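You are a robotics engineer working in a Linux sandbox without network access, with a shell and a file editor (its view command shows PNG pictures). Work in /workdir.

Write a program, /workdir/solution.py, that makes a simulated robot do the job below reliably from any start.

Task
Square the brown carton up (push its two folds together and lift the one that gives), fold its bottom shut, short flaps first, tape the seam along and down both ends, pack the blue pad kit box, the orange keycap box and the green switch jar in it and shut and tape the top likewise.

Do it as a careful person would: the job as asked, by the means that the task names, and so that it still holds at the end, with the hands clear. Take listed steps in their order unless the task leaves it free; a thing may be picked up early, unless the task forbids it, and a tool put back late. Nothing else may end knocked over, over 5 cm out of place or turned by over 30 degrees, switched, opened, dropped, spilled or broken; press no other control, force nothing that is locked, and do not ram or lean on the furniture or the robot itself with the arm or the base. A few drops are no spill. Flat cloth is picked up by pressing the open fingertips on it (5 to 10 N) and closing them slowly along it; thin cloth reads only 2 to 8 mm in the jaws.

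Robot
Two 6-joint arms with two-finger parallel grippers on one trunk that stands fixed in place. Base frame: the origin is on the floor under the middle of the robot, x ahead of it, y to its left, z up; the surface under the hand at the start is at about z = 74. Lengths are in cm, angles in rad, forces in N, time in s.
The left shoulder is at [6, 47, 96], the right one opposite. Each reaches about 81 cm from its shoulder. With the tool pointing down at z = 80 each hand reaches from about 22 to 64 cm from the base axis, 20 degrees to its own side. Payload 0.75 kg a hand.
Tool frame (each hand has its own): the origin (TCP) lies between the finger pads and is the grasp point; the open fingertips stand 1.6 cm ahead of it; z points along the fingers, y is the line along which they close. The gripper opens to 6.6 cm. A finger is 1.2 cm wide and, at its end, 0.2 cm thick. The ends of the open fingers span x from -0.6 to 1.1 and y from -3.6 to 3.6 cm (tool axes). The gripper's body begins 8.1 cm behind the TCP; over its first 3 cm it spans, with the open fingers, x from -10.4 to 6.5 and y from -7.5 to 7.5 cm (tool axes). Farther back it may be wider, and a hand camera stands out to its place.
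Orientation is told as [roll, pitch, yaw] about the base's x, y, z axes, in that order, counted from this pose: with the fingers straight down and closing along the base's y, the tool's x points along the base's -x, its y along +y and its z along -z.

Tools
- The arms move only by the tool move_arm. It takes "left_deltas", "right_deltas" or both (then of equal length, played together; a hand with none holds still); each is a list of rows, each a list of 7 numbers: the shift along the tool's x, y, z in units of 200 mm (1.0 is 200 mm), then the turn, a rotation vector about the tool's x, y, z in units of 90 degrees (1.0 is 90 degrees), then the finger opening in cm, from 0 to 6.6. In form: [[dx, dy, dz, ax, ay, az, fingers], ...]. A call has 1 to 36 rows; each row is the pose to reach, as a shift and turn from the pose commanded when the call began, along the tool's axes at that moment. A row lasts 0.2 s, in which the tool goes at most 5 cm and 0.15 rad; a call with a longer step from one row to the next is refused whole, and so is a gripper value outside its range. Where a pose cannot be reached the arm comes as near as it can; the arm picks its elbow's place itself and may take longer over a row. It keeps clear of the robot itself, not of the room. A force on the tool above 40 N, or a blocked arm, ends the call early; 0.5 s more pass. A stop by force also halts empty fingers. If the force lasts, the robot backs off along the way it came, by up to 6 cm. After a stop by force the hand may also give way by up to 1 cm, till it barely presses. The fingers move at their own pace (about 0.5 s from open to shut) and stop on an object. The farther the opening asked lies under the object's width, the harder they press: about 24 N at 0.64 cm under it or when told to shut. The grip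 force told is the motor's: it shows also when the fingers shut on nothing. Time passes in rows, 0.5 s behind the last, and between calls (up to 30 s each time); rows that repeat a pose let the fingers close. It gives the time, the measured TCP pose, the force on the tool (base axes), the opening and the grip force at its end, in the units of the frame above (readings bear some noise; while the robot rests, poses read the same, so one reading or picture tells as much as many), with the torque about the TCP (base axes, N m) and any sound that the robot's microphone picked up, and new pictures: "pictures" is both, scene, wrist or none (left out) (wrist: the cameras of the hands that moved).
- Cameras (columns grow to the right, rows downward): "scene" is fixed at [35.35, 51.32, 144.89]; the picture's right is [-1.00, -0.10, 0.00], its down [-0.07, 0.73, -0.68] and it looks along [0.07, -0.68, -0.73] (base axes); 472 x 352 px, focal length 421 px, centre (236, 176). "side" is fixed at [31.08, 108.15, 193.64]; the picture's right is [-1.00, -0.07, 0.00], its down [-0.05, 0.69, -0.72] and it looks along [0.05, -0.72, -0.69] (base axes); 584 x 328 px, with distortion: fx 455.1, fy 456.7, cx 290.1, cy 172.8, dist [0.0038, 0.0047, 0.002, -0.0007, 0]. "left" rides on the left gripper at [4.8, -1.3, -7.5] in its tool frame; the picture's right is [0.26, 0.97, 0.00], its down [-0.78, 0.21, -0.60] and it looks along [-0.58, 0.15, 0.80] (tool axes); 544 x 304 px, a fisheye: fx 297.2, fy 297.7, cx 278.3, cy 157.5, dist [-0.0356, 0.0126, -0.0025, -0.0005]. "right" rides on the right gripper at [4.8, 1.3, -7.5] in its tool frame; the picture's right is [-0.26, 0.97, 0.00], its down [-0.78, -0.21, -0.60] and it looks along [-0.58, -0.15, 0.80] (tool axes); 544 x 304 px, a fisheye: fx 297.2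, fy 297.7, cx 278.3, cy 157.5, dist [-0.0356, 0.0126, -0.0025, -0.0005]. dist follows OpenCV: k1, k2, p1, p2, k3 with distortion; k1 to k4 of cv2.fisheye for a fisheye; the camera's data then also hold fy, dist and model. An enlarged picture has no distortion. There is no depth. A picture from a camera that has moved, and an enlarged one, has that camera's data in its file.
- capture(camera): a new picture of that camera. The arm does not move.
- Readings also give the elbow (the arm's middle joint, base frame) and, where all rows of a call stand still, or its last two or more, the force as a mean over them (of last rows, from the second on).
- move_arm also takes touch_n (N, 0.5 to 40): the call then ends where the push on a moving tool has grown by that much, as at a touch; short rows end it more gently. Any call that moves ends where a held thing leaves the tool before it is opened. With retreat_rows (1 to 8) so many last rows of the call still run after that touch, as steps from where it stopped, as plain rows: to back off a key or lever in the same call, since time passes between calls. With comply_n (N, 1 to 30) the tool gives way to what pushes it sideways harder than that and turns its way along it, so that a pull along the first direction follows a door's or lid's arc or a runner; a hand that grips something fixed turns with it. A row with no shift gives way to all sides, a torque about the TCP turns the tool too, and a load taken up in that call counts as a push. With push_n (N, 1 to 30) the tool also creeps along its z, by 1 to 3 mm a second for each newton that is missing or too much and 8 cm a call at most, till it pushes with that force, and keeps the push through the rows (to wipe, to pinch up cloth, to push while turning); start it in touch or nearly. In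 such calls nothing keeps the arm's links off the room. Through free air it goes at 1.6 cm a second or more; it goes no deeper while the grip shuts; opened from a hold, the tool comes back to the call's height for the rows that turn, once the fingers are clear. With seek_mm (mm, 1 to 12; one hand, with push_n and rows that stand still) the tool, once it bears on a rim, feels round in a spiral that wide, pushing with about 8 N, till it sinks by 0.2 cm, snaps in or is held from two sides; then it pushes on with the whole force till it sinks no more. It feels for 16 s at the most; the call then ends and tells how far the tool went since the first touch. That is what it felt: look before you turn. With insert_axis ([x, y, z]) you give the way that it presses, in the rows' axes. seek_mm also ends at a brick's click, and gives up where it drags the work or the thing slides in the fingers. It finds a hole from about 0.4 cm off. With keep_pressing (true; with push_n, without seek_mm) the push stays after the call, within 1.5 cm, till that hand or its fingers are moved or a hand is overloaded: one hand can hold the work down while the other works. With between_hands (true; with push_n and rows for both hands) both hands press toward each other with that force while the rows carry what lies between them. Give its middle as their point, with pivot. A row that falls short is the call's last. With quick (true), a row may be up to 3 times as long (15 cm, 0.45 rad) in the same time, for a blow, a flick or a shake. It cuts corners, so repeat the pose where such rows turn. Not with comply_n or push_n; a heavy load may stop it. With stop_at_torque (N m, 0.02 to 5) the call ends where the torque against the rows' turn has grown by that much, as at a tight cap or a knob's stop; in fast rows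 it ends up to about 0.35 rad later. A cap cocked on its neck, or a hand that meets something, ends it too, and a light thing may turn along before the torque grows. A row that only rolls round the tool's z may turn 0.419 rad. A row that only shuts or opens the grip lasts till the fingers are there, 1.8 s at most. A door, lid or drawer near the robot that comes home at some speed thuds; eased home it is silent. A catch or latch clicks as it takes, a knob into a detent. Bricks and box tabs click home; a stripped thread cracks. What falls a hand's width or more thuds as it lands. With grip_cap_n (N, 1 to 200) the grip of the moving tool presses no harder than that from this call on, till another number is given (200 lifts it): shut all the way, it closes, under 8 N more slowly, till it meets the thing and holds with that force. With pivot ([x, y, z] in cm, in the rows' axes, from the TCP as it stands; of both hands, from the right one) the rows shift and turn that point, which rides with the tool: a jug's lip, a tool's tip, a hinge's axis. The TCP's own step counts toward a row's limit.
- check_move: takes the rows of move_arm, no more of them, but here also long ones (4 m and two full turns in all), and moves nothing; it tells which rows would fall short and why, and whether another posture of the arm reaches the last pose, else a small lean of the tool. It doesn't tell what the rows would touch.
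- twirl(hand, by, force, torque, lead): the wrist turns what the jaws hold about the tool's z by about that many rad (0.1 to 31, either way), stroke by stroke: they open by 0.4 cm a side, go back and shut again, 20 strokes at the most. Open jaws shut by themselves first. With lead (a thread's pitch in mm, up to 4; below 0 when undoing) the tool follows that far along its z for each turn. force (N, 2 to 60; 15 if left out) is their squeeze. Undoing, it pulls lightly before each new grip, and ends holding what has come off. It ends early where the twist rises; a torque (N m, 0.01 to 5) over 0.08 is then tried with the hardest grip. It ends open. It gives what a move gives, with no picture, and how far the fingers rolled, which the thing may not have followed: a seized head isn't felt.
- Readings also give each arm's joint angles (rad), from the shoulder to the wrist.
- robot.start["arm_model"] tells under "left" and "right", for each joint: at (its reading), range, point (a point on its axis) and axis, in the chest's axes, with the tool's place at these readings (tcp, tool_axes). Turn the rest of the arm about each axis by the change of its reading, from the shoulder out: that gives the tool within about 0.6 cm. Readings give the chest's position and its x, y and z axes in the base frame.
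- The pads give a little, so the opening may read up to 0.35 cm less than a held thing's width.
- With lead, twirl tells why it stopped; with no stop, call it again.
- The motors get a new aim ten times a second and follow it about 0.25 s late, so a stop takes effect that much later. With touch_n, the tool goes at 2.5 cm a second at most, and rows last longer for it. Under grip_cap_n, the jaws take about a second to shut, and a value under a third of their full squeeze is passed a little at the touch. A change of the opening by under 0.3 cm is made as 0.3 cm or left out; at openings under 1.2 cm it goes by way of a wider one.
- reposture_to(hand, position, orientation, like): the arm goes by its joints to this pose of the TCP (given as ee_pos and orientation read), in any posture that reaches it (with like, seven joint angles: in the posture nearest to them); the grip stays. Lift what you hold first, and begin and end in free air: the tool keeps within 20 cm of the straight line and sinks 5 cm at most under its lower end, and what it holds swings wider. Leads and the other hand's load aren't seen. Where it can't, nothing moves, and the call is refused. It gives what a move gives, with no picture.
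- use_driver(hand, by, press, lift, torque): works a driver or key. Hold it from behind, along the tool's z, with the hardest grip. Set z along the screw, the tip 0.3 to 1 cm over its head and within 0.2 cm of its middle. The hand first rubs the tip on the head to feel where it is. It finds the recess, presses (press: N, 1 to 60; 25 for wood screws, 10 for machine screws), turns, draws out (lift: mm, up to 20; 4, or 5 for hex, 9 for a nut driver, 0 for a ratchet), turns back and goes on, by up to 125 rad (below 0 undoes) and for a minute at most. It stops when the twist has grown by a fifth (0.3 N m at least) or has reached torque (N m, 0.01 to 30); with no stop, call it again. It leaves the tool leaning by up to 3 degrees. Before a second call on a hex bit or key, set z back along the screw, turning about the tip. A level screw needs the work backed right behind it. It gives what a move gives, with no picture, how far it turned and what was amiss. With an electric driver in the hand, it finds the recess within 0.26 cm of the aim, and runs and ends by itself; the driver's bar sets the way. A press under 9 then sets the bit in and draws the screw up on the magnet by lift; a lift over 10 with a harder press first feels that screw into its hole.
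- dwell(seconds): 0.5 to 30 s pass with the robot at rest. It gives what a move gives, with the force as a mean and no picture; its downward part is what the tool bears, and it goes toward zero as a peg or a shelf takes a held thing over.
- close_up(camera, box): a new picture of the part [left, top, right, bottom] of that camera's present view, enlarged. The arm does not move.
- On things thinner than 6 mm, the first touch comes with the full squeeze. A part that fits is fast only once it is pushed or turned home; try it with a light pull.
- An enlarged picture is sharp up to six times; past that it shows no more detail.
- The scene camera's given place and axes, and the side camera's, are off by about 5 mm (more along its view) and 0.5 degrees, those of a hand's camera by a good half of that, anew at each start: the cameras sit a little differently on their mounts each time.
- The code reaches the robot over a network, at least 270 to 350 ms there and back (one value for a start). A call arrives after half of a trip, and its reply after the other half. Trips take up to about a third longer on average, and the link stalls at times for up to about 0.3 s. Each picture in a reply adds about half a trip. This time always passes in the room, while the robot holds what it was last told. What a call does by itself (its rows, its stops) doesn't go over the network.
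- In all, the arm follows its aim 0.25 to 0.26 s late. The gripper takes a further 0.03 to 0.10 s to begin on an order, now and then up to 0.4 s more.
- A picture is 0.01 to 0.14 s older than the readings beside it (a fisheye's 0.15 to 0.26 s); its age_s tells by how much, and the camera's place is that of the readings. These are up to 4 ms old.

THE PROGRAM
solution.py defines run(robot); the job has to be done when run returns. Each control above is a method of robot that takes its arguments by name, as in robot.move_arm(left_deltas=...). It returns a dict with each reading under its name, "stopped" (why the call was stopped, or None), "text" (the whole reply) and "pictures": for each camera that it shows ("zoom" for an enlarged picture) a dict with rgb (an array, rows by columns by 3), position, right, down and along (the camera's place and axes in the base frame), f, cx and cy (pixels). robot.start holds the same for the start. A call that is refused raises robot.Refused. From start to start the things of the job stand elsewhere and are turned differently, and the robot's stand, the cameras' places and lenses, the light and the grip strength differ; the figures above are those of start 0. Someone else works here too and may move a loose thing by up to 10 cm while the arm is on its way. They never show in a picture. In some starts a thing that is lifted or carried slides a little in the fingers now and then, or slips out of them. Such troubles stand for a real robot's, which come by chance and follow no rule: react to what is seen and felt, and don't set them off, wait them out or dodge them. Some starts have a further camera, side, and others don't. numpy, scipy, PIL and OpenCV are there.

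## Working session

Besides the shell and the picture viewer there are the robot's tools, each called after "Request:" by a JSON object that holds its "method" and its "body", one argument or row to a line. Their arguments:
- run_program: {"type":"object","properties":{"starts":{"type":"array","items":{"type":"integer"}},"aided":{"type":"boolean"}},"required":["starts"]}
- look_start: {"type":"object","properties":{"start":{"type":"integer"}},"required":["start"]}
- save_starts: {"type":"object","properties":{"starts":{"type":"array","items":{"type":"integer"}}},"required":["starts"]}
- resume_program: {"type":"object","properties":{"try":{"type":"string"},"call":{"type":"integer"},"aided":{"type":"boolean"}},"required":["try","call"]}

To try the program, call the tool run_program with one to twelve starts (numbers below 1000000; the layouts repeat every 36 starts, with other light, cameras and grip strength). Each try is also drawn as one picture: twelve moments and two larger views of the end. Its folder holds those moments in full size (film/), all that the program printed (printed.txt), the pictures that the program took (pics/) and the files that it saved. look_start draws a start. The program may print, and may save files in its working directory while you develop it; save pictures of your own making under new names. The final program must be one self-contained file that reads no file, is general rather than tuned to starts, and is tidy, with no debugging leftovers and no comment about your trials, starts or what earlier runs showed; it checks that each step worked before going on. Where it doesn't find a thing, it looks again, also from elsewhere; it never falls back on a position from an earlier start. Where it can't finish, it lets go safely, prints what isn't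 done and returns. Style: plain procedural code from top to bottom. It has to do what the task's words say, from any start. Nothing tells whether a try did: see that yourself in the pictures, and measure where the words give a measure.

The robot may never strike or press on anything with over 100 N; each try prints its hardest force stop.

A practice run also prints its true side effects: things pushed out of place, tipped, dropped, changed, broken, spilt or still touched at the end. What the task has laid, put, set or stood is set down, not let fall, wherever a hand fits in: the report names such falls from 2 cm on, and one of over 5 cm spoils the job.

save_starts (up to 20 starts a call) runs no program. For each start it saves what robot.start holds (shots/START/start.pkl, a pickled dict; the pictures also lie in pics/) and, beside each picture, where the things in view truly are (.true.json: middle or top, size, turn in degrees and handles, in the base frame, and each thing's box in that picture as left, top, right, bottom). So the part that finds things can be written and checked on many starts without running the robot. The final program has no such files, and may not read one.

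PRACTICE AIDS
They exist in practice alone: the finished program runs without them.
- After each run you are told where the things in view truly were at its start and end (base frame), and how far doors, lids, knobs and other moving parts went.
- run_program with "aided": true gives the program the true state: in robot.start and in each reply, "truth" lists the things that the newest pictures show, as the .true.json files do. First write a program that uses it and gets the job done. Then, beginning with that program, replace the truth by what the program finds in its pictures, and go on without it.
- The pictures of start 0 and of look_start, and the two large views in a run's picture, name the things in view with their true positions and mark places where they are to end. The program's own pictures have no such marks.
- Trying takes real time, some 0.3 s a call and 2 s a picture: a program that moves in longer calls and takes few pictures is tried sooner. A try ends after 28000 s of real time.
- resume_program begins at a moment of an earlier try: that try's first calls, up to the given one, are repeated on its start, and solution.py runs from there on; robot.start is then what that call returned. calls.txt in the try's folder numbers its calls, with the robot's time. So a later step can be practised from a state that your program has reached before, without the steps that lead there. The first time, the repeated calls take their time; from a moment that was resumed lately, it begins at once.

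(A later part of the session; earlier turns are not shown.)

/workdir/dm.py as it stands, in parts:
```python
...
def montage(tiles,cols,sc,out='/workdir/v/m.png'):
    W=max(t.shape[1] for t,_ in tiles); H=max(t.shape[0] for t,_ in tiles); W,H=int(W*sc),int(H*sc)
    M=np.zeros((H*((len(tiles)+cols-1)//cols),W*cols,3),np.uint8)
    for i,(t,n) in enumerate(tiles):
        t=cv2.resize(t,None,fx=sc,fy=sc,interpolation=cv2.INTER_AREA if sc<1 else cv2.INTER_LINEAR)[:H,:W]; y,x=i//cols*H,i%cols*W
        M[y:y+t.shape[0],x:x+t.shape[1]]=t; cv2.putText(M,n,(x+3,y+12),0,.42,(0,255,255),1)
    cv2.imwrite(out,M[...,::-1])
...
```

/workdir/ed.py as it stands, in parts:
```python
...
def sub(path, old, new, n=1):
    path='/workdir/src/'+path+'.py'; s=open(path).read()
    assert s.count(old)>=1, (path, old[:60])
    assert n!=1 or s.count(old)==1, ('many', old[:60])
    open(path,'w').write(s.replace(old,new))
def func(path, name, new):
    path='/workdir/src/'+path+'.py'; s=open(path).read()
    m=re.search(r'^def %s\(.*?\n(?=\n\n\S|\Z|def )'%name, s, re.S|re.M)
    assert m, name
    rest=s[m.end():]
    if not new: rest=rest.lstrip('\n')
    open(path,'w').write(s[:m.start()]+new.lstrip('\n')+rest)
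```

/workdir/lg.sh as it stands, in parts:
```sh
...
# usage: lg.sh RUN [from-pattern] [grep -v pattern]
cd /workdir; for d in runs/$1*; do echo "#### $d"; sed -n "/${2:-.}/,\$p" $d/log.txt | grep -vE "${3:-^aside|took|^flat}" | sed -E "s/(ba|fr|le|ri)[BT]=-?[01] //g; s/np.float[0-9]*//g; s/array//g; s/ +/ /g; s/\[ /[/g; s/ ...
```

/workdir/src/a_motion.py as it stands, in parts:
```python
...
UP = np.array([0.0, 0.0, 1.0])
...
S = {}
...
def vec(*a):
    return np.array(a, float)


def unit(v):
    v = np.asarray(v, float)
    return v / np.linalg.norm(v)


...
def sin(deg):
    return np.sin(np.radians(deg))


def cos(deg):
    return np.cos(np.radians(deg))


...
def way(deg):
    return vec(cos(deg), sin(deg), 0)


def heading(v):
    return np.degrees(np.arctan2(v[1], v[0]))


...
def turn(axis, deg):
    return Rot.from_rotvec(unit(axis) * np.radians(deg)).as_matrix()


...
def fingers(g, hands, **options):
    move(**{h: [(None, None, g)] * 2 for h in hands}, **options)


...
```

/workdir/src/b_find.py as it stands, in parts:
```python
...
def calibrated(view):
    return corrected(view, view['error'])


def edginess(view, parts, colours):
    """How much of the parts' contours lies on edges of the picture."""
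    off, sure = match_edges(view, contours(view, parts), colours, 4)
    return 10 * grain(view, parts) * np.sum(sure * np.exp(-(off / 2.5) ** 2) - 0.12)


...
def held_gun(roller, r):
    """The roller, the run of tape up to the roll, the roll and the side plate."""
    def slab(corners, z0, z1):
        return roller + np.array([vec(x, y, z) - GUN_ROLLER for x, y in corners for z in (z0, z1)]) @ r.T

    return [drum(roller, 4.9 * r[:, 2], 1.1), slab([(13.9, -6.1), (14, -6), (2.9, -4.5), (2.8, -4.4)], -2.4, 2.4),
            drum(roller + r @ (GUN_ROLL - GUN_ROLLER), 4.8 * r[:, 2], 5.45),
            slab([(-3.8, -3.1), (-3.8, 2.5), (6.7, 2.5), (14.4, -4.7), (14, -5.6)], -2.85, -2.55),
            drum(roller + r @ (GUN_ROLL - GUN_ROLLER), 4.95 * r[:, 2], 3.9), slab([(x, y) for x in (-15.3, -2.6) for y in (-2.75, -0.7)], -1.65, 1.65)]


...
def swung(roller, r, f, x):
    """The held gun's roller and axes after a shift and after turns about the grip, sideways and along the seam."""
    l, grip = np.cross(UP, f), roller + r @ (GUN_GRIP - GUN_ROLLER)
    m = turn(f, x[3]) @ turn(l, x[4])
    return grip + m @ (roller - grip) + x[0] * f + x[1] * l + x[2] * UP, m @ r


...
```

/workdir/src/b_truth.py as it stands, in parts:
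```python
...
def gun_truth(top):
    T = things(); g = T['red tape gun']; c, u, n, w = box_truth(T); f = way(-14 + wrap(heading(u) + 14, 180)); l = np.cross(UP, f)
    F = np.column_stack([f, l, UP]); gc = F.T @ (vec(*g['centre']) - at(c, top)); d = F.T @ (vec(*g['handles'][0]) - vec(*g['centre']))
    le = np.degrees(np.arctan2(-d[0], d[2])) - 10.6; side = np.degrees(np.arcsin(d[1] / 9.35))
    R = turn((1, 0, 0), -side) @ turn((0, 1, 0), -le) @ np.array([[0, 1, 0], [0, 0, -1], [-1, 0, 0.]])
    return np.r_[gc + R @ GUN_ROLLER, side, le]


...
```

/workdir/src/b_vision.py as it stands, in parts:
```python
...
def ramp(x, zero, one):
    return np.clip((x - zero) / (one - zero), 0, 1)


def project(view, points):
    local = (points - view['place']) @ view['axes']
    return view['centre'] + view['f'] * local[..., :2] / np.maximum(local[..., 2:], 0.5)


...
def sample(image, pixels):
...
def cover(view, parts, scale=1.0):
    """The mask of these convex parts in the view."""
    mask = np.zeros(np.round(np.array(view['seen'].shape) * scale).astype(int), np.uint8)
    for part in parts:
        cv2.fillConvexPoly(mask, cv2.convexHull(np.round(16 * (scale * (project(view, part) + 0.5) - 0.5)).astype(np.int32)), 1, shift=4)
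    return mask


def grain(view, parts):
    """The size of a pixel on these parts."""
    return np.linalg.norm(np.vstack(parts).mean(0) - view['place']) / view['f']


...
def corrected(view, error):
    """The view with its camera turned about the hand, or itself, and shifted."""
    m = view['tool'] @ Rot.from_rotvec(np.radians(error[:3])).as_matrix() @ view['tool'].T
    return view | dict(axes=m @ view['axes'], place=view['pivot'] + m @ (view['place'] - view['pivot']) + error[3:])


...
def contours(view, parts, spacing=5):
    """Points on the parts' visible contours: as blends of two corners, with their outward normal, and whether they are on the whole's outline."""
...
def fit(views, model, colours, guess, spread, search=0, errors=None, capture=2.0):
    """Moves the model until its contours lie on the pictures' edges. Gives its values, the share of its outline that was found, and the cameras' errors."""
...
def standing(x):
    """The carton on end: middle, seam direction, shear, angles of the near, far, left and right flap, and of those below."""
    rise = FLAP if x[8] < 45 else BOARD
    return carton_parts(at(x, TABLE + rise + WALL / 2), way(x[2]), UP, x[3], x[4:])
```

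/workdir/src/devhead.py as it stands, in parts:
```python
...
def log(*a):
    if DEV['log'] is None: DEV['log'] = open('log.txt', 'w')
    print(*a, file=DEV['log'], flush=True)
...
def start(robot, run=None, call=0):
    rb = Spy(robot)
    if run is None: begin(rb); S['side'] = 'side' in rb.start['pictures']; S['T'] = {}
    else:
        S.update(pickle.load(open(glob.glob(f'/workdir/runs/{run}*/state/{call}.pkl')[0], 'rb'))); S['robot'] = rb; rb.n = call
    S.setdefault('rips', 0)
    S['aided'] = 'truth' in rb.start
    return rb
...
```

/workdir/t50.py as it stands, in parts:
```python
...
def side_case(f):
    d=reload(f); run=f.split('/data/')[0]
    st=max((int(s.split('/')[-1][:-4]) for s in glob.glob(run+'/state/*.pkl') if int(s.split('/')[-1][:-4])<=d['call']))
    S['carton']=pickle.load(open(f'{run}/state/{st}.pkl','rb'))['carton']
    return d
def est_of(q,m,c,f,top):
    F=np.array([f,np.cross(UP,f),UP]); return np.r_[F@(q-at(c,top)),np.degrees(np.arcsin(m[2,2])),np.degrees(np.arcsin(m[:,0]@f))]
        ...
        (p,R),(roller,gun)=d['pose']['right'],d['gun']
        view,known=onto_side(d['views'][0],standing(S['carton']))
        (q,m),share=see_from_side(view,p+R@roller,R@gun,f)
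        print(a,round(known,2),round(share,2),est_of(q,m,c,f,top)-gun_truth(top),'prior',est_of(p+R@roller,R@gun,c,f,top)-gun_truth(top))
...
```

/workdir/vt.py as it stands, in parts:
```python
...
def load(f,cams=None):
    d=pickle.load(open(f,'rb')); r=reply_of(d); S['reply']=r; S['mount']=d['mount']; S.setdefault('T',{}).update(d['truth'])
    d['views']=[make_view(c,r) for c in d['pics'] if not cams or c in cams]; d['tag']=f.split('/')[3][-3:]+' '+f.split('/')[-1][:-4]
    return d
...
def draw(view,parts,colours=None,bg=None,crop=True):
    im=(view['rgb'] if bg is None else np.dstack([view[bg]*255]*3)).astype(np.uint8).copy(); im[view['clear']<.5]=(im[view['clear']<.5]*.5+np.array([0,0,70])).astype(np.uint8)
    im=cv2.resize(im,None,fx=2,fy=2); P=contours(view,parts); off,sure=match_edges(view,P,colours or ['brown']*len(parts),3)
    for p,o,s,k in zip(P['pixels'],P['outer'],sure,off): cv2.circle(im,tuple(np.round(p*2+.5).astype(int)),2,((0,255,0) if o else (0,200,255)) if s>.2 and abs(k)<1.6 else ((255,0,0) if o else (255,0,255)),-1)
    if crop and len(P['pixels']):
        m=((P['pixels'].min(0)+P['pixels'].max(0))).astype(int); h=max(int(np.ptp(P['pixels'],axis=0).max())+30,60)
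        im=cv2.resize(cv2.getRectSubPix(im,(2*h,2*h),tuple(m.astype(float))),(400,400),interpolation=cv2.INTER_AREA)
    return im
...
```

```bash
cd /workdir; export OMP_NUM_THREADS=1 OPENBLAS_NUM_THREADS=1; cat > /tmp/e.py <<'E'
from ed import *
sub('src/b_find.py',"slab([(13.9, -6.1), (14, -6), (2.9, -4.5), (2.8, -4.4)], -2.4, 2.4)","slab([(13.1, -5.5), (13.2, -5.5), (8.3, 3.5), (8.4, 3.5)], -2.4, 2.4)")
func('src/b_find.py','see_from_side','''def edge_maps(view):
    """For each of eight directions, how sharply the picture changes along it."""
    gx, gy = (cv2.Sobel(np.log(view['rgb'] + 30), cv2.CV_32F, k, 1 - k) for k in (1, 0))
    return np.array([ramp(np.linalg.norm(gx * cos(a) + gy * sin(a), axis=2), 0.15, 1) - 0.2 for a in np.arange(8) * 22.5]) * view['clear']


def see_from_side(view, roller, r, f):
    """Where the held gun is, by a view of its side; it may have swung in the fingers."""
    def model(x):
        return held_gun(*swung(roller, r, f, x))

    colours, reach, starts = ['any'] * 4 + ['red'] * 2, 40, []
    edges, red = (np.pad(m, [(0, 0)] * (m.ndim - 2) + [(reach, reach)] * 2) for m in (edge_maps(view), (view['red'] - 0.3) * view['clear']))
    down, right = np.mgrid[0:2 * reach + 1:2, 0:2 * reach + 1:2][..., None]
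    for x in [vec(0, 0, 0, swing, lean) for swing in range(-16, 17, 4) for lean in np.arange(-10, 10.1, 2.5)]:
        parts = model(x)
        points = contours(view, parts)
        direction = np.round(heading(points['normal'].T) / 22.5).astype(int) % 8
        column, row = points['pixels'].astype(int).T
        score = edges[direction, row + down, column + right].sum(2)
        row, column = 4 * np.array(np.nonzero(cover(view, parts[4:], 0.25) > cover(view, parts[3:4], 0.25))) + 1
        score += 0.3 * red[row + down, column + right].sum(2)
        shift = (2 * vec(*np.unravel_index(score.argmax(), score.shape)) - reach) * grain(view, parts)
        x[:3] = np.array([f, np.cross(UP, f), UP]) @ view['axes'][:, 1::-1] @ shift
        starts.append((score.max(), x))
    fits = [fit([view], model, colours, x, vec(0.7, 0.7, 0.7, 4, 3), 0, None, 0.8) for _, x in sorted(starts, key=lambda start: -start[0])[:4]]
    x, share, _ = max(fits, key=lambda found: edginess(view, model(found[0]), colours))
    return swung(roller, r, f, x), share
''')
E
python3 /tmp/e.py 2>&1 || cat ed.py; cat > t53.py <<'E'
from t50 import *
C=pickle.load(open('/tmp/side.pkl','rb')); R_=[]; T=[]
K=list(C)[::int(sys.argv[1])]
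for fn in K:
    d=side_case(fn); c,f,top=(d['args'][k] for k in ('c','f','top')); (p,R),(roller,gun)=d['pose']['right'],d['gun']
    view=d['views'][0]|dict(place=C[fn][0],axes=C[fn][1],error=np.zeros(6),doubt=np.zeros(6)); view['clear']=view['seen']
    (q,m),share=see_from_side(view,p+R@roller,R@gun,f); e=est_of(q,m,c,f,top)-gun_truth(top); R_.append(np.r_[e,share,C[fn][2]])
    if abs(e[0])>.9 or abs(e[2])>.9 or share<.55:
        print(d['tag'][:8],round(C[fn][2],2),round(share,2),e)
        T.append((draw(view,standing(S['carton'])+held_gun(q,m),['any']*16+['red']*2,crop=False)[:,200:1200],d['tag']))
R_=np.array(R_); np.set_printoptions(precision=2); print('mean',R_.mean(0),'\nstd',R_.std(0),len(R_))
if T: montage(T[::max(1,len(T)//6)][:6],3,0.46)
E
time python3 t53.py 2
```

```text
Traceback (most recent call last):
  File "/tmp/e.py", line 2, in <module>
    sub('src/b_find.py',"slab([(13.9, -6.1), (14, -6), (2.9, -4.5), (2.8, -4.4)], -2.4, 2.4)","slab([(13.1, -5.5), (13.2, -5.5), (8.3, 3.5), (8.4, 3.5)], -2.4, 2.4)")
    ~~~^^^^^^^^^^^^^^^^^^^^^^^^^^^^^^^^^^^^^^^^^^^^^^^^^^^^^^^^^^^^^^^^^^^^^^^^^^^^^^^^^^^^^^^^^^^^^^^^^^^^^^^^^^^^^^^^^^^^^^^^^^^^^^^^^^^^^^^^^^^^^^^^^^^^^^^^^^^^^^^
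  File "/workdir/ed.py", line 3, in sub
    path='/workdir/src/'+path+'.py'; s=open(path).read()
                                       ~~~~^^^^^^
FileNotFoundError: [Errno 2] No such file or directory: '/workdir/src/src/b_find.py.py'
import re
def sub(path, old, new, n=1):
    path='/workdir/src/'+path+'.py'; s=open(path).read()
    assert s.count(old)>=1, (path, old[:60])
    assert n!=1 or s.count(old)==1, ('many', old[:60])
    open(path,'w').write(s.replace(old,new))
def func(path, name, new):
    path='/workdir/src/'+path+'.py'; s=open(path).read()
    m=re.search(r'^def %s\(.*?\n(?=\n\n\S|\Z|def )'%name, s, re.S|re.M)
    assert m, name
    rest=s[m.end():]
    if not new: rest=rest.lstrip('\n')
    open(path,'w').write(s[:m.start()]+new.lstrip('\n')+rest)
159 22_s 0.89 0.36 [ 1.4 -3.1  0.8  7.4  3.1]
159 24_s 0.94 0.33 [ 1.2 -3.   0.7  7.1  2.4]
159 26_s 0.84 0.41 [ 1.3 -2.6  0.8  5.2  2.3]
159 77_s 0.86 0.52 [-0.1  0.5  0.4 -0.3 -0.9]
161 91_s 0.78 0.54 [ 0.2 -0.4 -0.1  3.1  1.8]
164 39_s 0.76 0.4 [ 1.  -2.1 -0.2  3.2  1.4]
164 41_s 0.74 0.48 [ 0.9 -1.8  0.   2.   1. ]
164 43_s 0.83 0.55 [ 0.2 -0.2 -0.  -1.7  0.3]
166 101_ 0.36 0.4 [2.8 0.2 0.8 2.2 4.8]
166 108_ 0.5 0.54 [ 0.1 -1.4 -0.8  2.9  0.8]
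166 122_ 0.74 0.53 [ 0.2 -0.5 -0.2  3.8  2.2]
166 78_s 0.47 0.41 [ 1.2 -2.4 -0.9  7.7  3.3]
166 80_s 0.46 0.45 [ 0.6 -2.6 -0.9  6.7  2.1]
166 87_s 0.42 0.27 [ 1.3 -2.2  0.   9.4  5.9]
166 89_s 0.52 0.36 [ 2.  -2.5  0.3 10.3  8.8]
166 91_s 0.46 0.31 [ 1.4 -1.9  0.   8.3  5.9]
166 98_s 0.3 0.47 [ 1.8  2.   0.8 -2.7  1.6]
167 79_s 0.74 0.45 [ 0.5 -1.1 -2.2  2.8 -0.4]
167 81_s 0.74 0.39 [ 0.5 -1.6 -1.6  4.4  0.2]
167 89_s 0.89 0.39 [ 0.1  0.3 -2.3 -1.8 -1.5]
167 91_s 0.89 0.33 [ 0.6 -1.3 -1.8  3.9  0.3]
167 93_s 0.87 0.39 [ 0.1  0.2 -2.4 -1.4 -1.4]
168 104_ 0.87 0.53 [ 1.3 -3.   0.1 11.4  5.9]
168 124_ 0.7 0.52 [ 0.4 -1.2 -0.3  5.8  3.2]
168 28_s 0.95 0.55 [ 1.1 -1.3  0.4  7.1  4. ]
147 108_ 0.64 0.07 [ 3.2 -0.8  2.7  3.7  5.4]
147 131_ 0.75 0.33 [ 2.2 -1.   0.5  4.   3.1]
147 37_s 0.62 0.19 [ 2.9 -1.4  1.8  4.5  4.9]
147 88_s 0.72 0.38 [ 0.4 -0.2 -1.2  2.5 -1.9]
149 118_ 0.75 0.57 [-2.1  0.  -0.3 -1.4 -2.1]
149 129_ 0.56 0.49 [-1.1  0.7 -0.7 -1.9 -4.2]
149 140_ 0.36 0.22 [-0.1 -1.3 -0.9  3.4 -1.9]
149 142_ 0.28 0.46 [ 0.1 -0.1 -2.7 -0.  -2.3]
149 153_ 0.33 0.19 [ 0.6 -3.7 -0.3 10.6  1.1]
149 163_ 0.74 0.54 [-0.2 -0.3 -0.1 -1.  -1.3]
149 44_s 0.17 0.68 [-1.   1.  -0.8 -3.8 -3.9]
149 55_s 0.55 0.46 [ 0.  -1.6 -1.2  1.1 -0.7]
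149 57_s 0.46 0.35 [ 0.3 -3.6 -0.8  7.6  1.5]
149 75_s 0.54 0.38 [ 0.3 -0.9 -1.1 -0.2  1.1]
152 62_s 0.47 0.67 [-2.4  0.7 -0.5 -0.3 -4.3]
153 53_s 0.54 0.29 [-2.1 -1.1  2.1  4.3 -3.3]
155 61_s 0.5 0.72 [-3.3 -0.4 -1.1  0.9 -5.8]
157 52_s 0.43 0.65 [-2.4 -1.6 -0.7  3.4 -5.3]
mean [ 0.22 -0.64 -0.12  2.09  0.54  0.52  0.71] 
std [1.1  1.32 0.92 3.62 2.63 0.15 0.21] 73
real	5m6.460s
user	5m3.165s
sys	0m1.714s
```

```bash
cd /workdir; export OMP_NUM_THREADS=1 OPENBLAS_NUM_THREADS=1; sed -i "s#'src/b_find.py'#'b_find'#g" /tmp/e.py; PYTHONPATH=. python3 /tmp/e.py && time python3 t53.py 2
```

```text
159 22_s 0.89 0.5 [ 0.2 -1.2  0.5  3.  -0.3]
159 24_s 0.94 0.54 [-0.3 -0.4  0.4  0.7 -2.3]
159 49_s 0.87 0.68 [ 1.  -2.4 -0.2  3.5  0.9]
166 101_ 0.36 0.82 [1.6 1.2 0.8 0.5 0.6]
166 108_ 0.5 0.63 [ 1.3 -3.7 -0.9 10.   4. ]
166 78_s 0.47 0.48 [ 1.5 -3.4 -1.  13.3  4.7]
166 80_s 0.46 0.37 [ 1.5 -3.9 -0.6 13.   6. ]
166 87_s 0.42 0.44 [ 0.8 -2.4 -1.  12.8  4.6]
166 89_s 0.52 0.41 [ 1.4 -2.3 -0.4 10.9  6.8]
166 91_s 0.46 0.46 [ 1.  -1.8 -0.2 10.1  5.3]
166 98_s 0.3 0.75 [1.9 1.1 0.8 0.5 1.6]
147 108_ 0.64 0.58 [ 1.8  1.8 -0.6  0.  -2.1]
147 131_ 0.75 0.52 [ 0.4  2.1  0.2 -3.1 -2.4]
147 37_s 0.62 0.63 [ 1.2  2.6  0.2 -5.3 -1.8]
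147 88_s 0.72 0.59 [-0.7  1.7 -1.2 -2.2 -5.1]
149 118_ 0.75 0.74 [-2.  -0.2 -0.3 -0.3 -1.1]
149 129_ 0.56 0.59 [-1.1  0.4 -0.8 -0.4 -4.3]
149 140_ 0.36 0.54 [-0.6  0.2 -2.4  2.1 -3.3]
149 142_ 0.28 0.67 [-0.7  0.9 -2.5 -2.1 -4.2]
149 153_ 0.33 0.34 [-0.1 -0.6 -3.2  6.  -1.4]
149 44_s 0.17 0.74 [-0.7  0.3 -0.9 -0.2 -2.7]
149 55_s 0.55 0.67 [-0.  -0.8 -1.6  2.2  0.5]
149 57_s 0.46 0.43 [-0.4 -0.6 -1.9  1.4 -0.9]
149 75_s 0.54 0.68 [-0.7  0.7 -1.4 -2.4 -1.4]
152 62_s 0.47 0.75 [-1.9 -0.1 -0.5  1.6 -3.1]
153 53_s 0.54 0.69 [-3.8 -2.  -1.3  5.2 -3.9]
155 61_s 0.5 0.79 [-3.3 -0.4 -1.1  1.3 -5.8]
157 52_s 0.43 0.72 [-2.6 -1.7 -0.7  4.2 -5.8]
mean [-0.07 -0.38 -0.21  2.1  -0.09  0.68  0.71] 
std [0.97 1.32 0.78 3.74 2.44 0.11 0.21] 73
real	2m49.939s
user	2m47.558s
sys	0m1.872s
```

View /workdir/v/m.png

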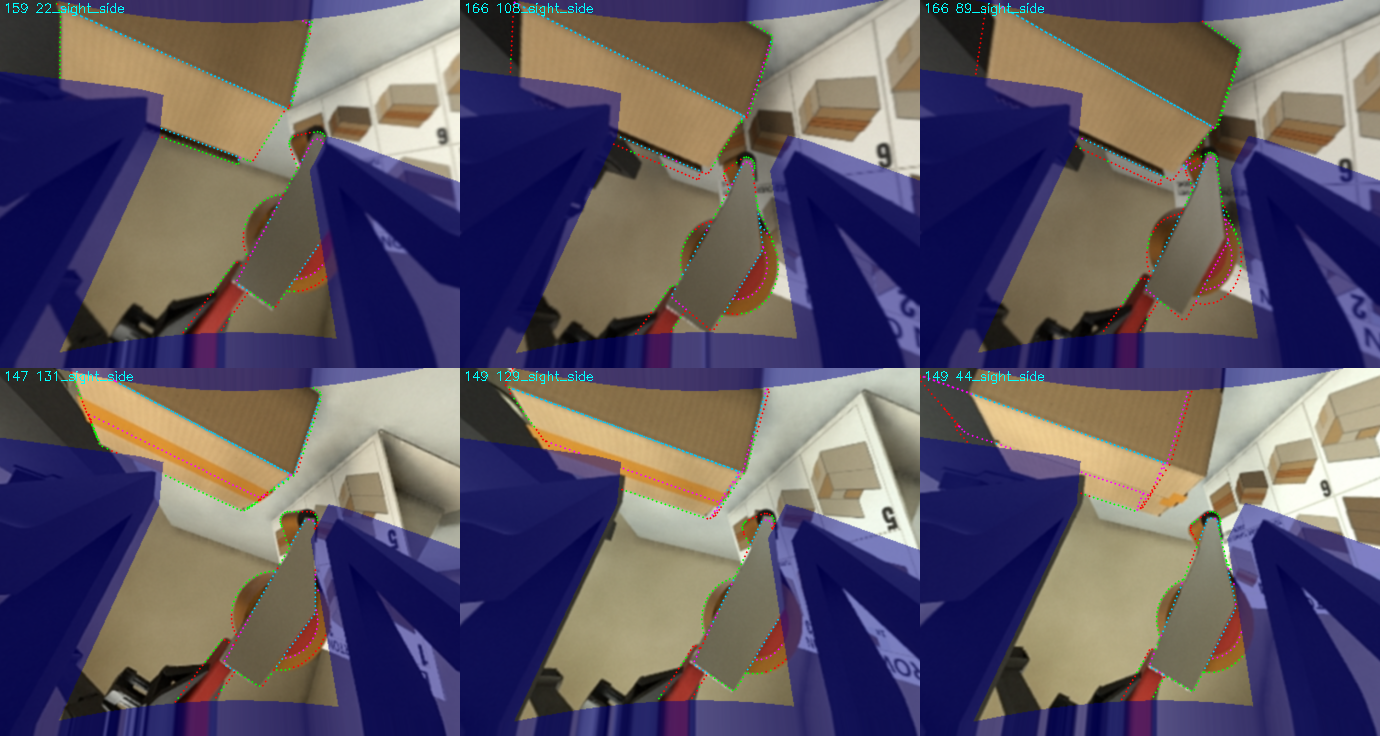

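```bash
cd /workdir; grep -n -A2 -E "#(6[5-9]|7[0-9]|8[0-9]) (standing|side)" runs/082_start166/log.txt | grep -vE "^--" | sed -E "s/(ba|fr|le|ri)[BT]=-?[01] //g; s/ +/ /g" | cut -c1-170 | tail -32;  grep -A1 " standing \[" runs/082_*/log.txt | grep -E "err" | sed -E 's/.*start([0-9]+).*err \[ *([^ ]+) +([^ ]+) +([^ ]+) .*/\1 \2 \3 \4/' | awk '{n[$1]++; x[$1]+=$2; y[$1]+=$3; xx[$1]+=$2*$2; yy[$1]+=$3*$3} END{for(k in n) printf "%s x %.1f±%.1f y %.1f±%.1f\n",k,x[k]/n[k],sqrt(xx[k]/n[k]-(x[k]/n[k])^2),y[k]/n[k],sqrt(yy[k]/n[k]-(y[k]/n[k])^2)}' | sort
```

```text
238- err [-0.5 0.7 0.3 1.2 -2.8 -0.2 -4. 0.5] w [-0. -0. 1.]
239- left ['oran', 'gree'] {'blue': (array([-6. , -0.3, 2.6]), 3), 'oran': (array([6. , 0.1, 2. ]), -4), 'gree': (array([ 7.4, 30.1, 2.3]), 67)}
248: #69 standing [ 37.6 3. -19.8 90.8 0.8 -1.2 -8.9 -18.6] share 0.75
249- err [-0.9 0.6 0.6 1.7 0.9 -1. -8.3 1.6] w [-0. -0. 1.]
250- left ['gree'] {'blue': (array([-5.9, 0.1, 2.6]), 3), 'oran': (array([6.3, 0.2, 2. ]), -4), 'gree': (array([ 0.6, -1.2, 2.6]), -25)}
253: #70 standing [ 37.6 3.1 -20.3 90.8 73.5 78.1 -4.7 -20.5] share 0.84
254- err [-0.6 0.4 0.9 1.7 -4.5 -1.6 -3.3 -0.3] w [-0. -0. 1.]
255-== shorts call 1121 t=1630
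256: #71 standing [ 37.5 2.8 -20.1 90.8 76.5 81.7 -0.5 -20.5] share 0.91
257- err [-0.5 0.1 1.1 1.7 -2.8 -1.4 1. -0.3] w [-0. -0. 1.]
258-== shorts call 1146 t=1665
259: #72 standing [ 37.5 2.4 -18.1 90. 78.8 83.8 46. 50.6] share 0.83
260- err [-0.6 -0. 1. 0.3 -8.2 -3.6 -2. -2.5] w [-0. -0. 1.]
261-== longs call 1186 t=1722
267: #73 standing [ 36. -2.7 -19.2 89.9 79.2 83.9 50.5 50.6] share 0.86
268- err [-0.5 0. 0.7 0.2 -8.2 -3.5 -2.2 -2.6] w [-0. -0. 1.]
269-placed? [ 1. -0.2] -5
280: #77 side 0.44 [13.7 -1.9 0.1 4.1 13.7] share 0.40 err [ 0.1 -1.1 -1.2 5. 2.2]
281: #78 side 0.47 [14.2 -1.9 0.4 5.2 14.6] share 0.41 err [ 0.6 -1. -0.6 6.4 2.6]
282: #79 side 0.54 [14.7 -2.1 0.1 5.7 17. ] share 0.34 err [ 1.1 -1. -0.6 6.1 5.4]
283: #80 side 0.46 [13.8 -2.2 0.2 4.7 13.7] share 0.45 err [ 0.1 -1.3 -1.1 5.6 2. ]
284: #81 side 0.49 [14. -1.7 0.2 4.4 14. ] share 0.39 err [ 0.4 -0.6 -1. 4.8 2.3]
285- LIMIT 1309 right [5] [ 45.5 -53. 96.2] [-0.2, 0.18, 1.67, 0.11, 1.3, 3.01] 44.9
286- #82 gun (array([ 52.1, -52.4]), -9) err [-0.7 -0.6] 1
288: #83 standing [ 35.9 -2.6 -19.4 89.9 88.7 86.7 50.6 50.2] share 0.82
289- err [-0.5 0.1 1.1 0.2 1.3 -0.7 -2.1 -2.9] w [-0. -0. 1.]
290-closed: t=1932 c=[36.4 -2.7 79.2] az=160 w=[-0. -0. 1.] baB=90 baT=53 frB=90 frT=53 leT=87 leW=90 riB=90 riT=87 
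300: #87 side 0.42 [15.7 -2.1 -0.4 6.1 18.6] share 0.27 err [ 1.6 -2.1 -0.1 9.2 6.5]
301: #88 side 0.48 [15.4 -1.9 0. 5.1 18. ] share 0.34 err [ 1.4 -1.9 -0.1 8.2 5.8]
302: #89 side 0.52 [16.2 -2.5 0.4 6.9 21.5] share 0.36 err [ 2.1 -2.5 0.3 10.3 9. ]
303- #90 side 0.48 [15.5 -2. 0.1 4.8 17.6] share 0.35 err [ 1.2 -1.8 0.2 8. 5.7]
304- #91 side 0.46 [15.5 -2.1 -0.1 5.8 18.3] share 0.31 err [ 1.5 -2. 0.2 8.9 6.4]
158 x -0.2±0.2 y -0.3±0.1
159 x -0.7±0.3 y 0.4±0.2
160 x -0.2±0.3 y -0.0±0.1
161 x -0.0±0.3 y -0.2±0.1
162 x -0.2±0.1 y 0.4±0.1
163 x -0.3±0.3 y 0.2±0.2
164 x -0.7±0.3 y 0.3±0.2
166 x -0.5±0.2 y 0.1±0.2
167 x -1.0±0.3 y -0.3±0.1
168 x 0.4±0.2 y -0.2±0.1
169 x -0.1±0.2 y 0.0±0.1
```

```bash
cd /workdir; export OMP_NUM_THREADS=1 OPENBLAS_NUM_THREADS=1; cat > /tmp/e.py <<'E'
from ed import *
func('b_find','edge_maps','')
func('b_find','onto_side','''def edge_maps(view):
    """For each of eight directions, how sharply the picture changes along it."""
    gx, gy = (cv2.Sobel(np.log(view['rgb'] + 30), cv2.CV_32F, k, 1 - k) for k in (1, 0))
    return np.array([ramp(np.linalg.norm(gx * cos(a) + gy * sin(a), axis=2), 0.15, 1) - 0.2 for a in np.arange(8) * 22.5]) * view['clear']


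def slide(maps, layers, pixels, reach):
    """The sum of these layers of the maps at these pixels, for every second shift by up to reach pixels."""
    down, right = np.mgrid[-reach:reach + 1:2, -reach:reach + 1:2][..., None] + pixels.T[::-1, None, None].astype(int)
    return maps[layers, down.clip(0, maps.shape[1] - 1), right.clip(0, maps.shape[2] - 1)].sum(2)


def slide_contours(view, edges, parts, reach):
    points = contours(view, parts)
    return slide(edges, np.round(heading(points['normal'].T) / 22.5).astype(int) % 8, points['pixels'], reach)


def summit(scores):
    """The best of the scores that sliding gave, and its shift."""
    return scores.max(), 2 * vec(*np.unravel_index(scores.argmax(), scores.shape)[::-1]) - len(scores) + 1


def onto_side(view, carton):
    """The view of the carton's left side, corrected by the carton's edges; and the share of them that was found."""
    view = calibrated(view) | dict(error=np.zeros(6), doubt=vec(4, 4, 4, 1.2, 1.2, 1.2), clear=view['seen'])
    colours, edges, wall, flap, starts = ['any'] * 12, edge_maps(view), carton[2], carton[6], []
    hinge = flap[1] + np.linspace(0.1, 0.9, 20)[:, None] * (flap[5] - flap[1])
    for back, spin in [(back, spin) for back in (-2, 0, 2) for spin in (-4, 0, 4)]:
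        v = view | dict(place=view['place'] - back * view['axes'][:, 2], axes=view['axes'] @ turn(UP, spin))
        scores = slide_contours(v, edges, carton, 60)
        for _ in range(2):
            score, shift = summit(scores)
            starts.append(v | dict(axes=v['axes'] @ Rot.from_rotvec(vec(shift[1], -shift[0], 0) / v['f']).as_matrix()))
            cv2.circle(scores, (shift // 2 + 30).astype(int), 6, -99, -1)

    def merit(found):
        v, share = found
        above, below = (project(v, hinge + 0.9 * unit(side)) for side in (flap[3] - flap[1], wall[1] - wall[3]))
        shade = ramp(sample(v['light'], above) - sample(v['light'], below), 0, 0.3) * sample(v['brown'], above) * sample(v['seen'], below)
        return (1 + share) * edginess(v, carton, colours) + 60 * shade.mean()

    fits = [fit([v], lambda x: carton, colours, np.zeros(1), np.zeros(1), 0, None, 1.6) for v in starts]
    view, share = max(((corrected(v, errors[0]), share) for v, (_, share, errors) in zip(starts, fits)), key=merit)
    return view | dict(doubt=np.zeros(6)), share
''')
func('b_find','see_from_side','''def see_from_side(view, roller, r, f):
    """Where the held gun is, by a view of its side; it may have swung in the fingers."""
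    def model(x):
        return held_gun(*swung(roller, r, f, x))

    colours, edges, red, starts = ['any'] * 4 + ['red'] * 2, edge_maps(view), (view['red'] - 0.3) * view['clear'], []
    for x in [vec(0, 0, 0, swing, lean) for swing in range(-16, 17, 4) for lean in np.arange(-10, 10.1, 2.5)]:
        parts = model(x)
        spots = 4 * np.argwhere(cover(view, parts[4:], 0.25) > cover(view, parts[3:4], 0.25))[:, ::-1] + 1
        score, shift = summit(slide_contours(view, edges, parts, 40) + 0.3 * slide(red[None], 0, spots, 40))
        x[:3] = np.array([f, np.cross(UP, f), UP]) @ view['axes'][:, :2] @ shift * grain(view, parts)
        starts.append((score, x))
    fits = [fit([view], model, colours, x, vec(0.7, 1.2, 0.7, 4, 3), 0, None, 0.8) for _, x in sorted(starts, key=lambda start: -start[0])[:4]]
    x, share, _ = max(fits, key=lambda found: edginess(view, model(found[0]), colours))
    return swung(roller, r, f, x), share
''')
E
PYTHONPATH=. python3 /tmp/e.py; cat > t53.py <<'E'
from t50 import *
F=[f for f in sorted(glob.glob('/workdir/runs/%s*/data/*_sight_side.pkl'%sys.argv[1])) if not ('082_start167' in f and int(f.split('/')[-1].split('_')[0])>93)]
R_=[]; T=[]
for fn in F[::int(sys.argv[2])]:
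    d=side_case(fn); c,f,top=(d['args'][k] for k in ('c','f','top')); (p,R),(roller,gun)=d['pose']['right'],d['gun']
    view,known=onto_side(d['views'][0],standing(S['carton']))
    (q,m),share=see_from_side(view,p+R@roller,R@gun,f); e=est_of(q,m,c,f,top)-gun_truth(top); R_.append(np.r_[e,share,known])
    if abs(e[0])>.8 or abs(e[2])>.8 or share<.55 or known<.6:
        print(d['tag'][:8],round(known,2),round(share,2),e,'cam',np.array([f,np.cross(UP,f),UP])@(view['place']-d['views'][0]['place']))
        T.append((draw(view,standing(S['carton'])+held_gun(q,m),['any']*16+['red']*2,crop=False)[:,200:1200],d['tag']))
R_=np.array(R_); np.set_printoptions(precision=2); print('mean',R_.mean(0),'\nstd',R_.std(0),len(R_))
if T: montage(T[::max(1,len(T)//6)][:6],3,0.46)
E
time python3 t53.py 082 1
```

```text
159 22_s 0.92 0.54 [-0.2 -0.4  0.7  0.4 -1.8] cam [-1.4  0.4 -0.8]
159 23_s 0.88 0.53 [-0.3 -0.4  0.7  0.3 -2. ] cam [-1.4  0.5 -0.8]
159 24_s 0.94 0.53 [-0.3 -0.3  0.4  0.9 -2.2] cam [-0.9  0.4 -0.9]
159 25_s 0.84 0.48 [-0.3 -0.2  0.8 -0.5 -1.7] cam [-1.4  0.6 -0.7]
159 26_s 0.88 0.54 [-0.3  0.   0.8 -1.3 -2.3] cam [-1.5  0.4 -0.8]
159 49_s 0.87 0.55 [ 1.  -2.4 -0.2  3.6  1.6] cam [-0.9 -0.4  0.1]
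159 50_s 0.87 0.57 [ 0.8 -2.7 -0.   5.   1.9] cam [-1.1 -0.4  0.2]
161 91_s 0.68 0.6 [-0.7  2.8  2.3 -1.5 -3. ] cam [ 1.9  3.7 -1.1]
163 86_s 0.65 0.69 [-0.8  3.1  2.  -3.1 -3.7] cam [ 0.8  3.8 -1.4]
164 25_s 0.9 0.68 [ 1.   2.9  0.3 -2.6  1. ] cam [-2.   0.1 -0.9]
164 39_s 0.78 0.64 [ 0.8 -2.1 -0.1  1.9 -0.4] cam [-1.1 -1.1  0. ]
164 41_s 0.72 0.74 [ 0.9 -2.1 -0.2  1.8 -0.6] cam [-0.8 -1.1 -0. ]
166 100_ 0.9 0.74 [-0.2  1.5  0.9 -1.2  0.5] cam [-2.8  0.6 -0.6]
166 121_ 0.82 0.69 [ 1.1 -2.5 -0.3 10.1  4.5] cam [-1.  -0.8 -0.1]
166 78_s 0.74 0.75 [ 1.  -1.   0.7  4.3  2.9] cam [-2.4  0.2 -0.6]
166 79_s 0.83 0.73 [ 1.  -1.2  0.6  4.9  2.9] cam [-2.6 -0.2 -0.7]
166 89_s 0.77 0.77 [-0.3  0.9  0.8  0.8  0.3] cam [-1.8  0.5 -0.3]
166 90_s 0.8 0.71 [-0.   1.1  1.   1.4  1.8] cam [-2.8  0.5 -0.5]
166 91_s 0.75 0.76 [0.  1.2 0.8 0.9 1.7] cam [-2.9  0.1 -0.6]
166 97_s 0.84 0.78 [-0.3  1.3  0.8 -1.5  0. ] cam [-2.4  0.  -0.6]
166 98_s 0.85 0.79 [-0.   1.5  0.9 -1.4  0.6] cam [-2.8  0.3 -0.7]
166 99_s 0.8 0.83 [-0.4  1.2  0.9 -0.7 -0.4] cam [-1.6  0.5 -0.3]
mean [ 0.03 -0.06  0.32  1.47  0.54  0.71  0.85] 
std [0.43 1.17 0.47 2.19 1.26 0.07 0.08] 92
real	6m36.566s
user	6m27.656s
sys	0m7.803s
```

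View /workdir/v/m.png

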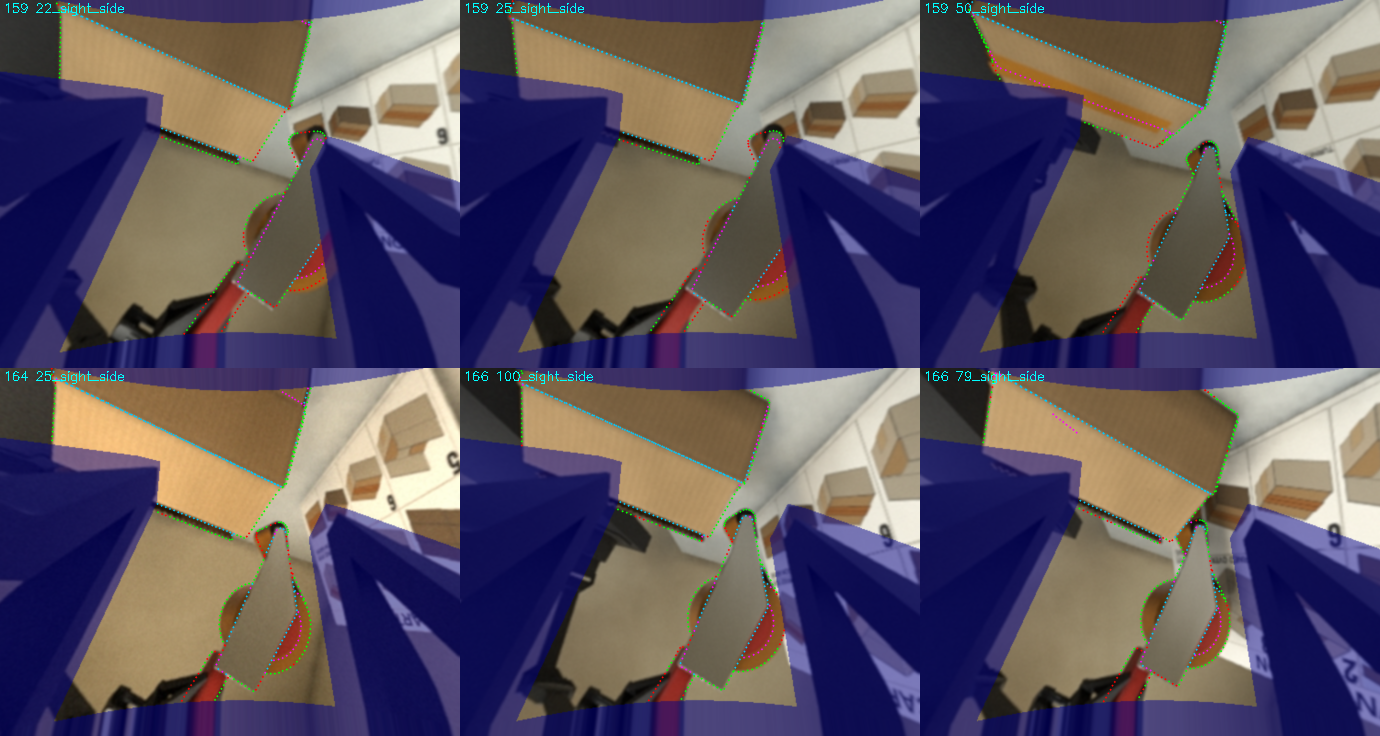

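```bash
cd /workdir; export OMP_NUM_THREADS=1 OPENBLAS_NUM_THREADS=1; cat > /tmp/e.py <<'E'
from ed import *
sub('b_find',"vec(4, 4, 4, 1.2, 1.2, 1.2)","vec(4, 4, 4, 1.4, 0.5, 0.5)")
sub('b_find',"""    for back, spin in [(back, spin) for back in (-2, 0, 2) for spin in (-4, 0, 4)]:
        v = view | dict(place=view['place'] - back * view['axes'][:, 2], axes=view['axes'] @ turn(UP, spin))
""","""    for ahead, spin in [(ahead, spin) for ahead in (-2, 1) for spin in (-4, 0, 4)]:
        v = view | dict(place=view['place'] + ahead * way(0), axes=view['axes'] @ turn(UP, spin))
""")
E
PYTHONPATH=. python3 /tmp/e.py; sed -i 's/R_.append(np.r_\[e,share,known\])/ray=np.array([f,np.cross(UP,f),UP])@(q-view["place"]); e2=e[:3]-ray*e[1]\/ray[1]; R_.append(np.r_[e,share,known,e2[0],e2[2],min(S["carton"][6:8])>80])/; s/if abs(e\[0\])>.8 or abs(e\[2\])>.8 or share<.55/if abs(e2[0])>.7 or abs(e2[2]-.3)>.6 or share<.5/; s/round(share,2),e,/round(share,2),e,e2,/' t53.py; echo "for k in (0,1): print(k,R_[R_[:,-1]==k].mean(0),R_[R_[:,-1]==k].std(0))" >> t53.py; time python3 t53.py 082 1
```

```text
158 35_s 0.88 0.56 [-0.4  1.2 -0.1 -1.   0.2] [ 0.1  0.  -0.6] cam [-0.2 -0.3  0.1]
159 23_s 0.88 0.48 [-0.4 -0.3  0.7 -0.3 -2.1] [-0.5  0.   0.9] cam [-1.7  0.4 -0.6]
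159 24_s 0.92 0.46 [ 0.  -1.   0.5  3.9 -0.1] [-0.6  0.   0.9] cam [-1.4  0.3 -0.8]
159 25_s 0.85 0.5 [ 0.1 -1.2  0.6  3.5  0.7] [-0.3  0.   1. ] cam [-0.8  0.4 -0.6]
159 49_s 0.87 0.59 [ 0.9 -2.3 -0.1  3.4  1.1] [-0.2  0.   1. ] cam [-1.3 -0.4  0.1]
159 50_s 0.87 0.57 [ 0.9 -2.8  0.   5.2  2. ] [-0.2  0.   1.2] cam [-1.1 -0.4  0.2]
160 40_s 0.94 0.76 [-0.7  1.6 -0.3 -1.1  0.1] [-0.   0.  -0.9] cam [-0.4  0.1  0.2]
161 45_s 0.52 0.69 [-0.3 -0.8  0.9  6.  -3.3] [-0.5  0.   1.1] cam [ 3.3  1.9 -2.1]
161 91_s 0.34 0.75 [-0.5  1.1  0.6  2.1 -3.5] [-0.2  0.   0.2] cam [ 2.9  1.6 -1.3]
162 24_s 0.95 0.72 [ 0.4  1.4  0.6 -0.1  0.9] [1.1 0.  0.2] cam [-2.   0.3 -0.6]
163 85_s 0.45 0.55 [ 0.2 -0.3 -0.2  3.8  1.3] [ 0.   0.  -0.1] cam [-1.4 -0.6 -0.2]
163 86_s 0.38 0.62 [ 0.3 -0.6 -0.1  3.4  0.9] [0.1 0.  0.1] cam [-1.  -0.4 -0.1]
164 25_s 0.88 0.67 [ 0.9  2.9  0.4 -2.3  1.1] [ 2.3  0.  -0.6] cam [-2.4 -0.1 -0.8]
164 39_s 0.79 0.64 [ 0.8 -2.  -0.1  1.7 -0.5] [-0.3  0.   0.9] cam [-1.3 -1.  -0. ]
164 42_s 0.86 0.57 [ 0.7 -1.8  0.1  1.3  0.3] [-0.1  0.   1. ] cam [-1.8 -1.   0.1]
166 77_s 0.79 0.8 [ 0.6 -1.2  0.6  4.2  1.9] [0.1 0.  1. ] cam [-2.4 -0.1 -0.6]
166 78_s 0.8 0.74 [ 1.  -1.1  0.7  3.9  3.1] [0.6 0.  1.1] cam [-2.4  0.  -0.3]
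166 79_s 0.8 0.77 [ 1.  -1.3  0.6  4.2  2.9] [0.3 0.  1. ] cam [-2.4 -0.4 -0.4]
166 81_s 0.69 0.82 [ 0.8 -1.   0.6  3.7  2.5] [0.4 0.  0.9] cam [-2.5 -0.1 -0.3]
mean [ 0.08 -0.15  0.28  1.75  0.86  0.71  0.83  0.01  0.35  0.48] 
std [0.42 0.98 0.32 1.92 1.25 0.08 0.12 0.4  0.42 0.5 ] 92
0 [0.14 0.1  0.54 1.68 1.08 0.71 0.86 0.19 0.5  0.  ] [0.34 0.84 0.15 1.65 1.16 0.08 0.1  0.46 0.32 0.  ]
1 [ 0.01 -0.44 -0.01  1.81  0.61  0.71  0.8  -0.2   0.19  1.  ] [0.48 1.05 0.2  2.18 1.3  0.07 0.14 0.16 0.45 0.  ]
real	5m43.199s
user	5m36.323s
sys	0m6.565s
```

```bash
cd /workdir; export OMP_NUM_THREADS=1 OPENBLAS_NUM_THREADS=1; python3 t50.py 161:91 163:86 161:45 164:25 && python3 - <<'E'
import cv2
m=cv2.imread('/workdir/v/m.png'); cv2.imwrite('/workdir/v/m.png',cv2.resize(m,None,fx=.7,fy=.7,interpolation=cv2.INTER_AREA))
E
```

```text
161:91 0.34 0.75 [-0.5  1.1  0.6  2.1 -3.5] prior [ 0.3 -0.3  1.   4.6  2.4]
163:86 0.38 0.62 [ 0.3 -0.6 -0.1  3.4  0.9] prior [ 0.  -1.  -0.2  3.5  1.3]
161:45 0.52 0.69 [-0.5  0.   0.9  5.1 -3.4] prior [0.5 0.1 0.7 3.  2.1]
164:25 0.88 0.67 [ 0.5  2.   0.4 -1.2  1. ] prior [ 1.   2.1  0.3 -2.4  0.7]
```

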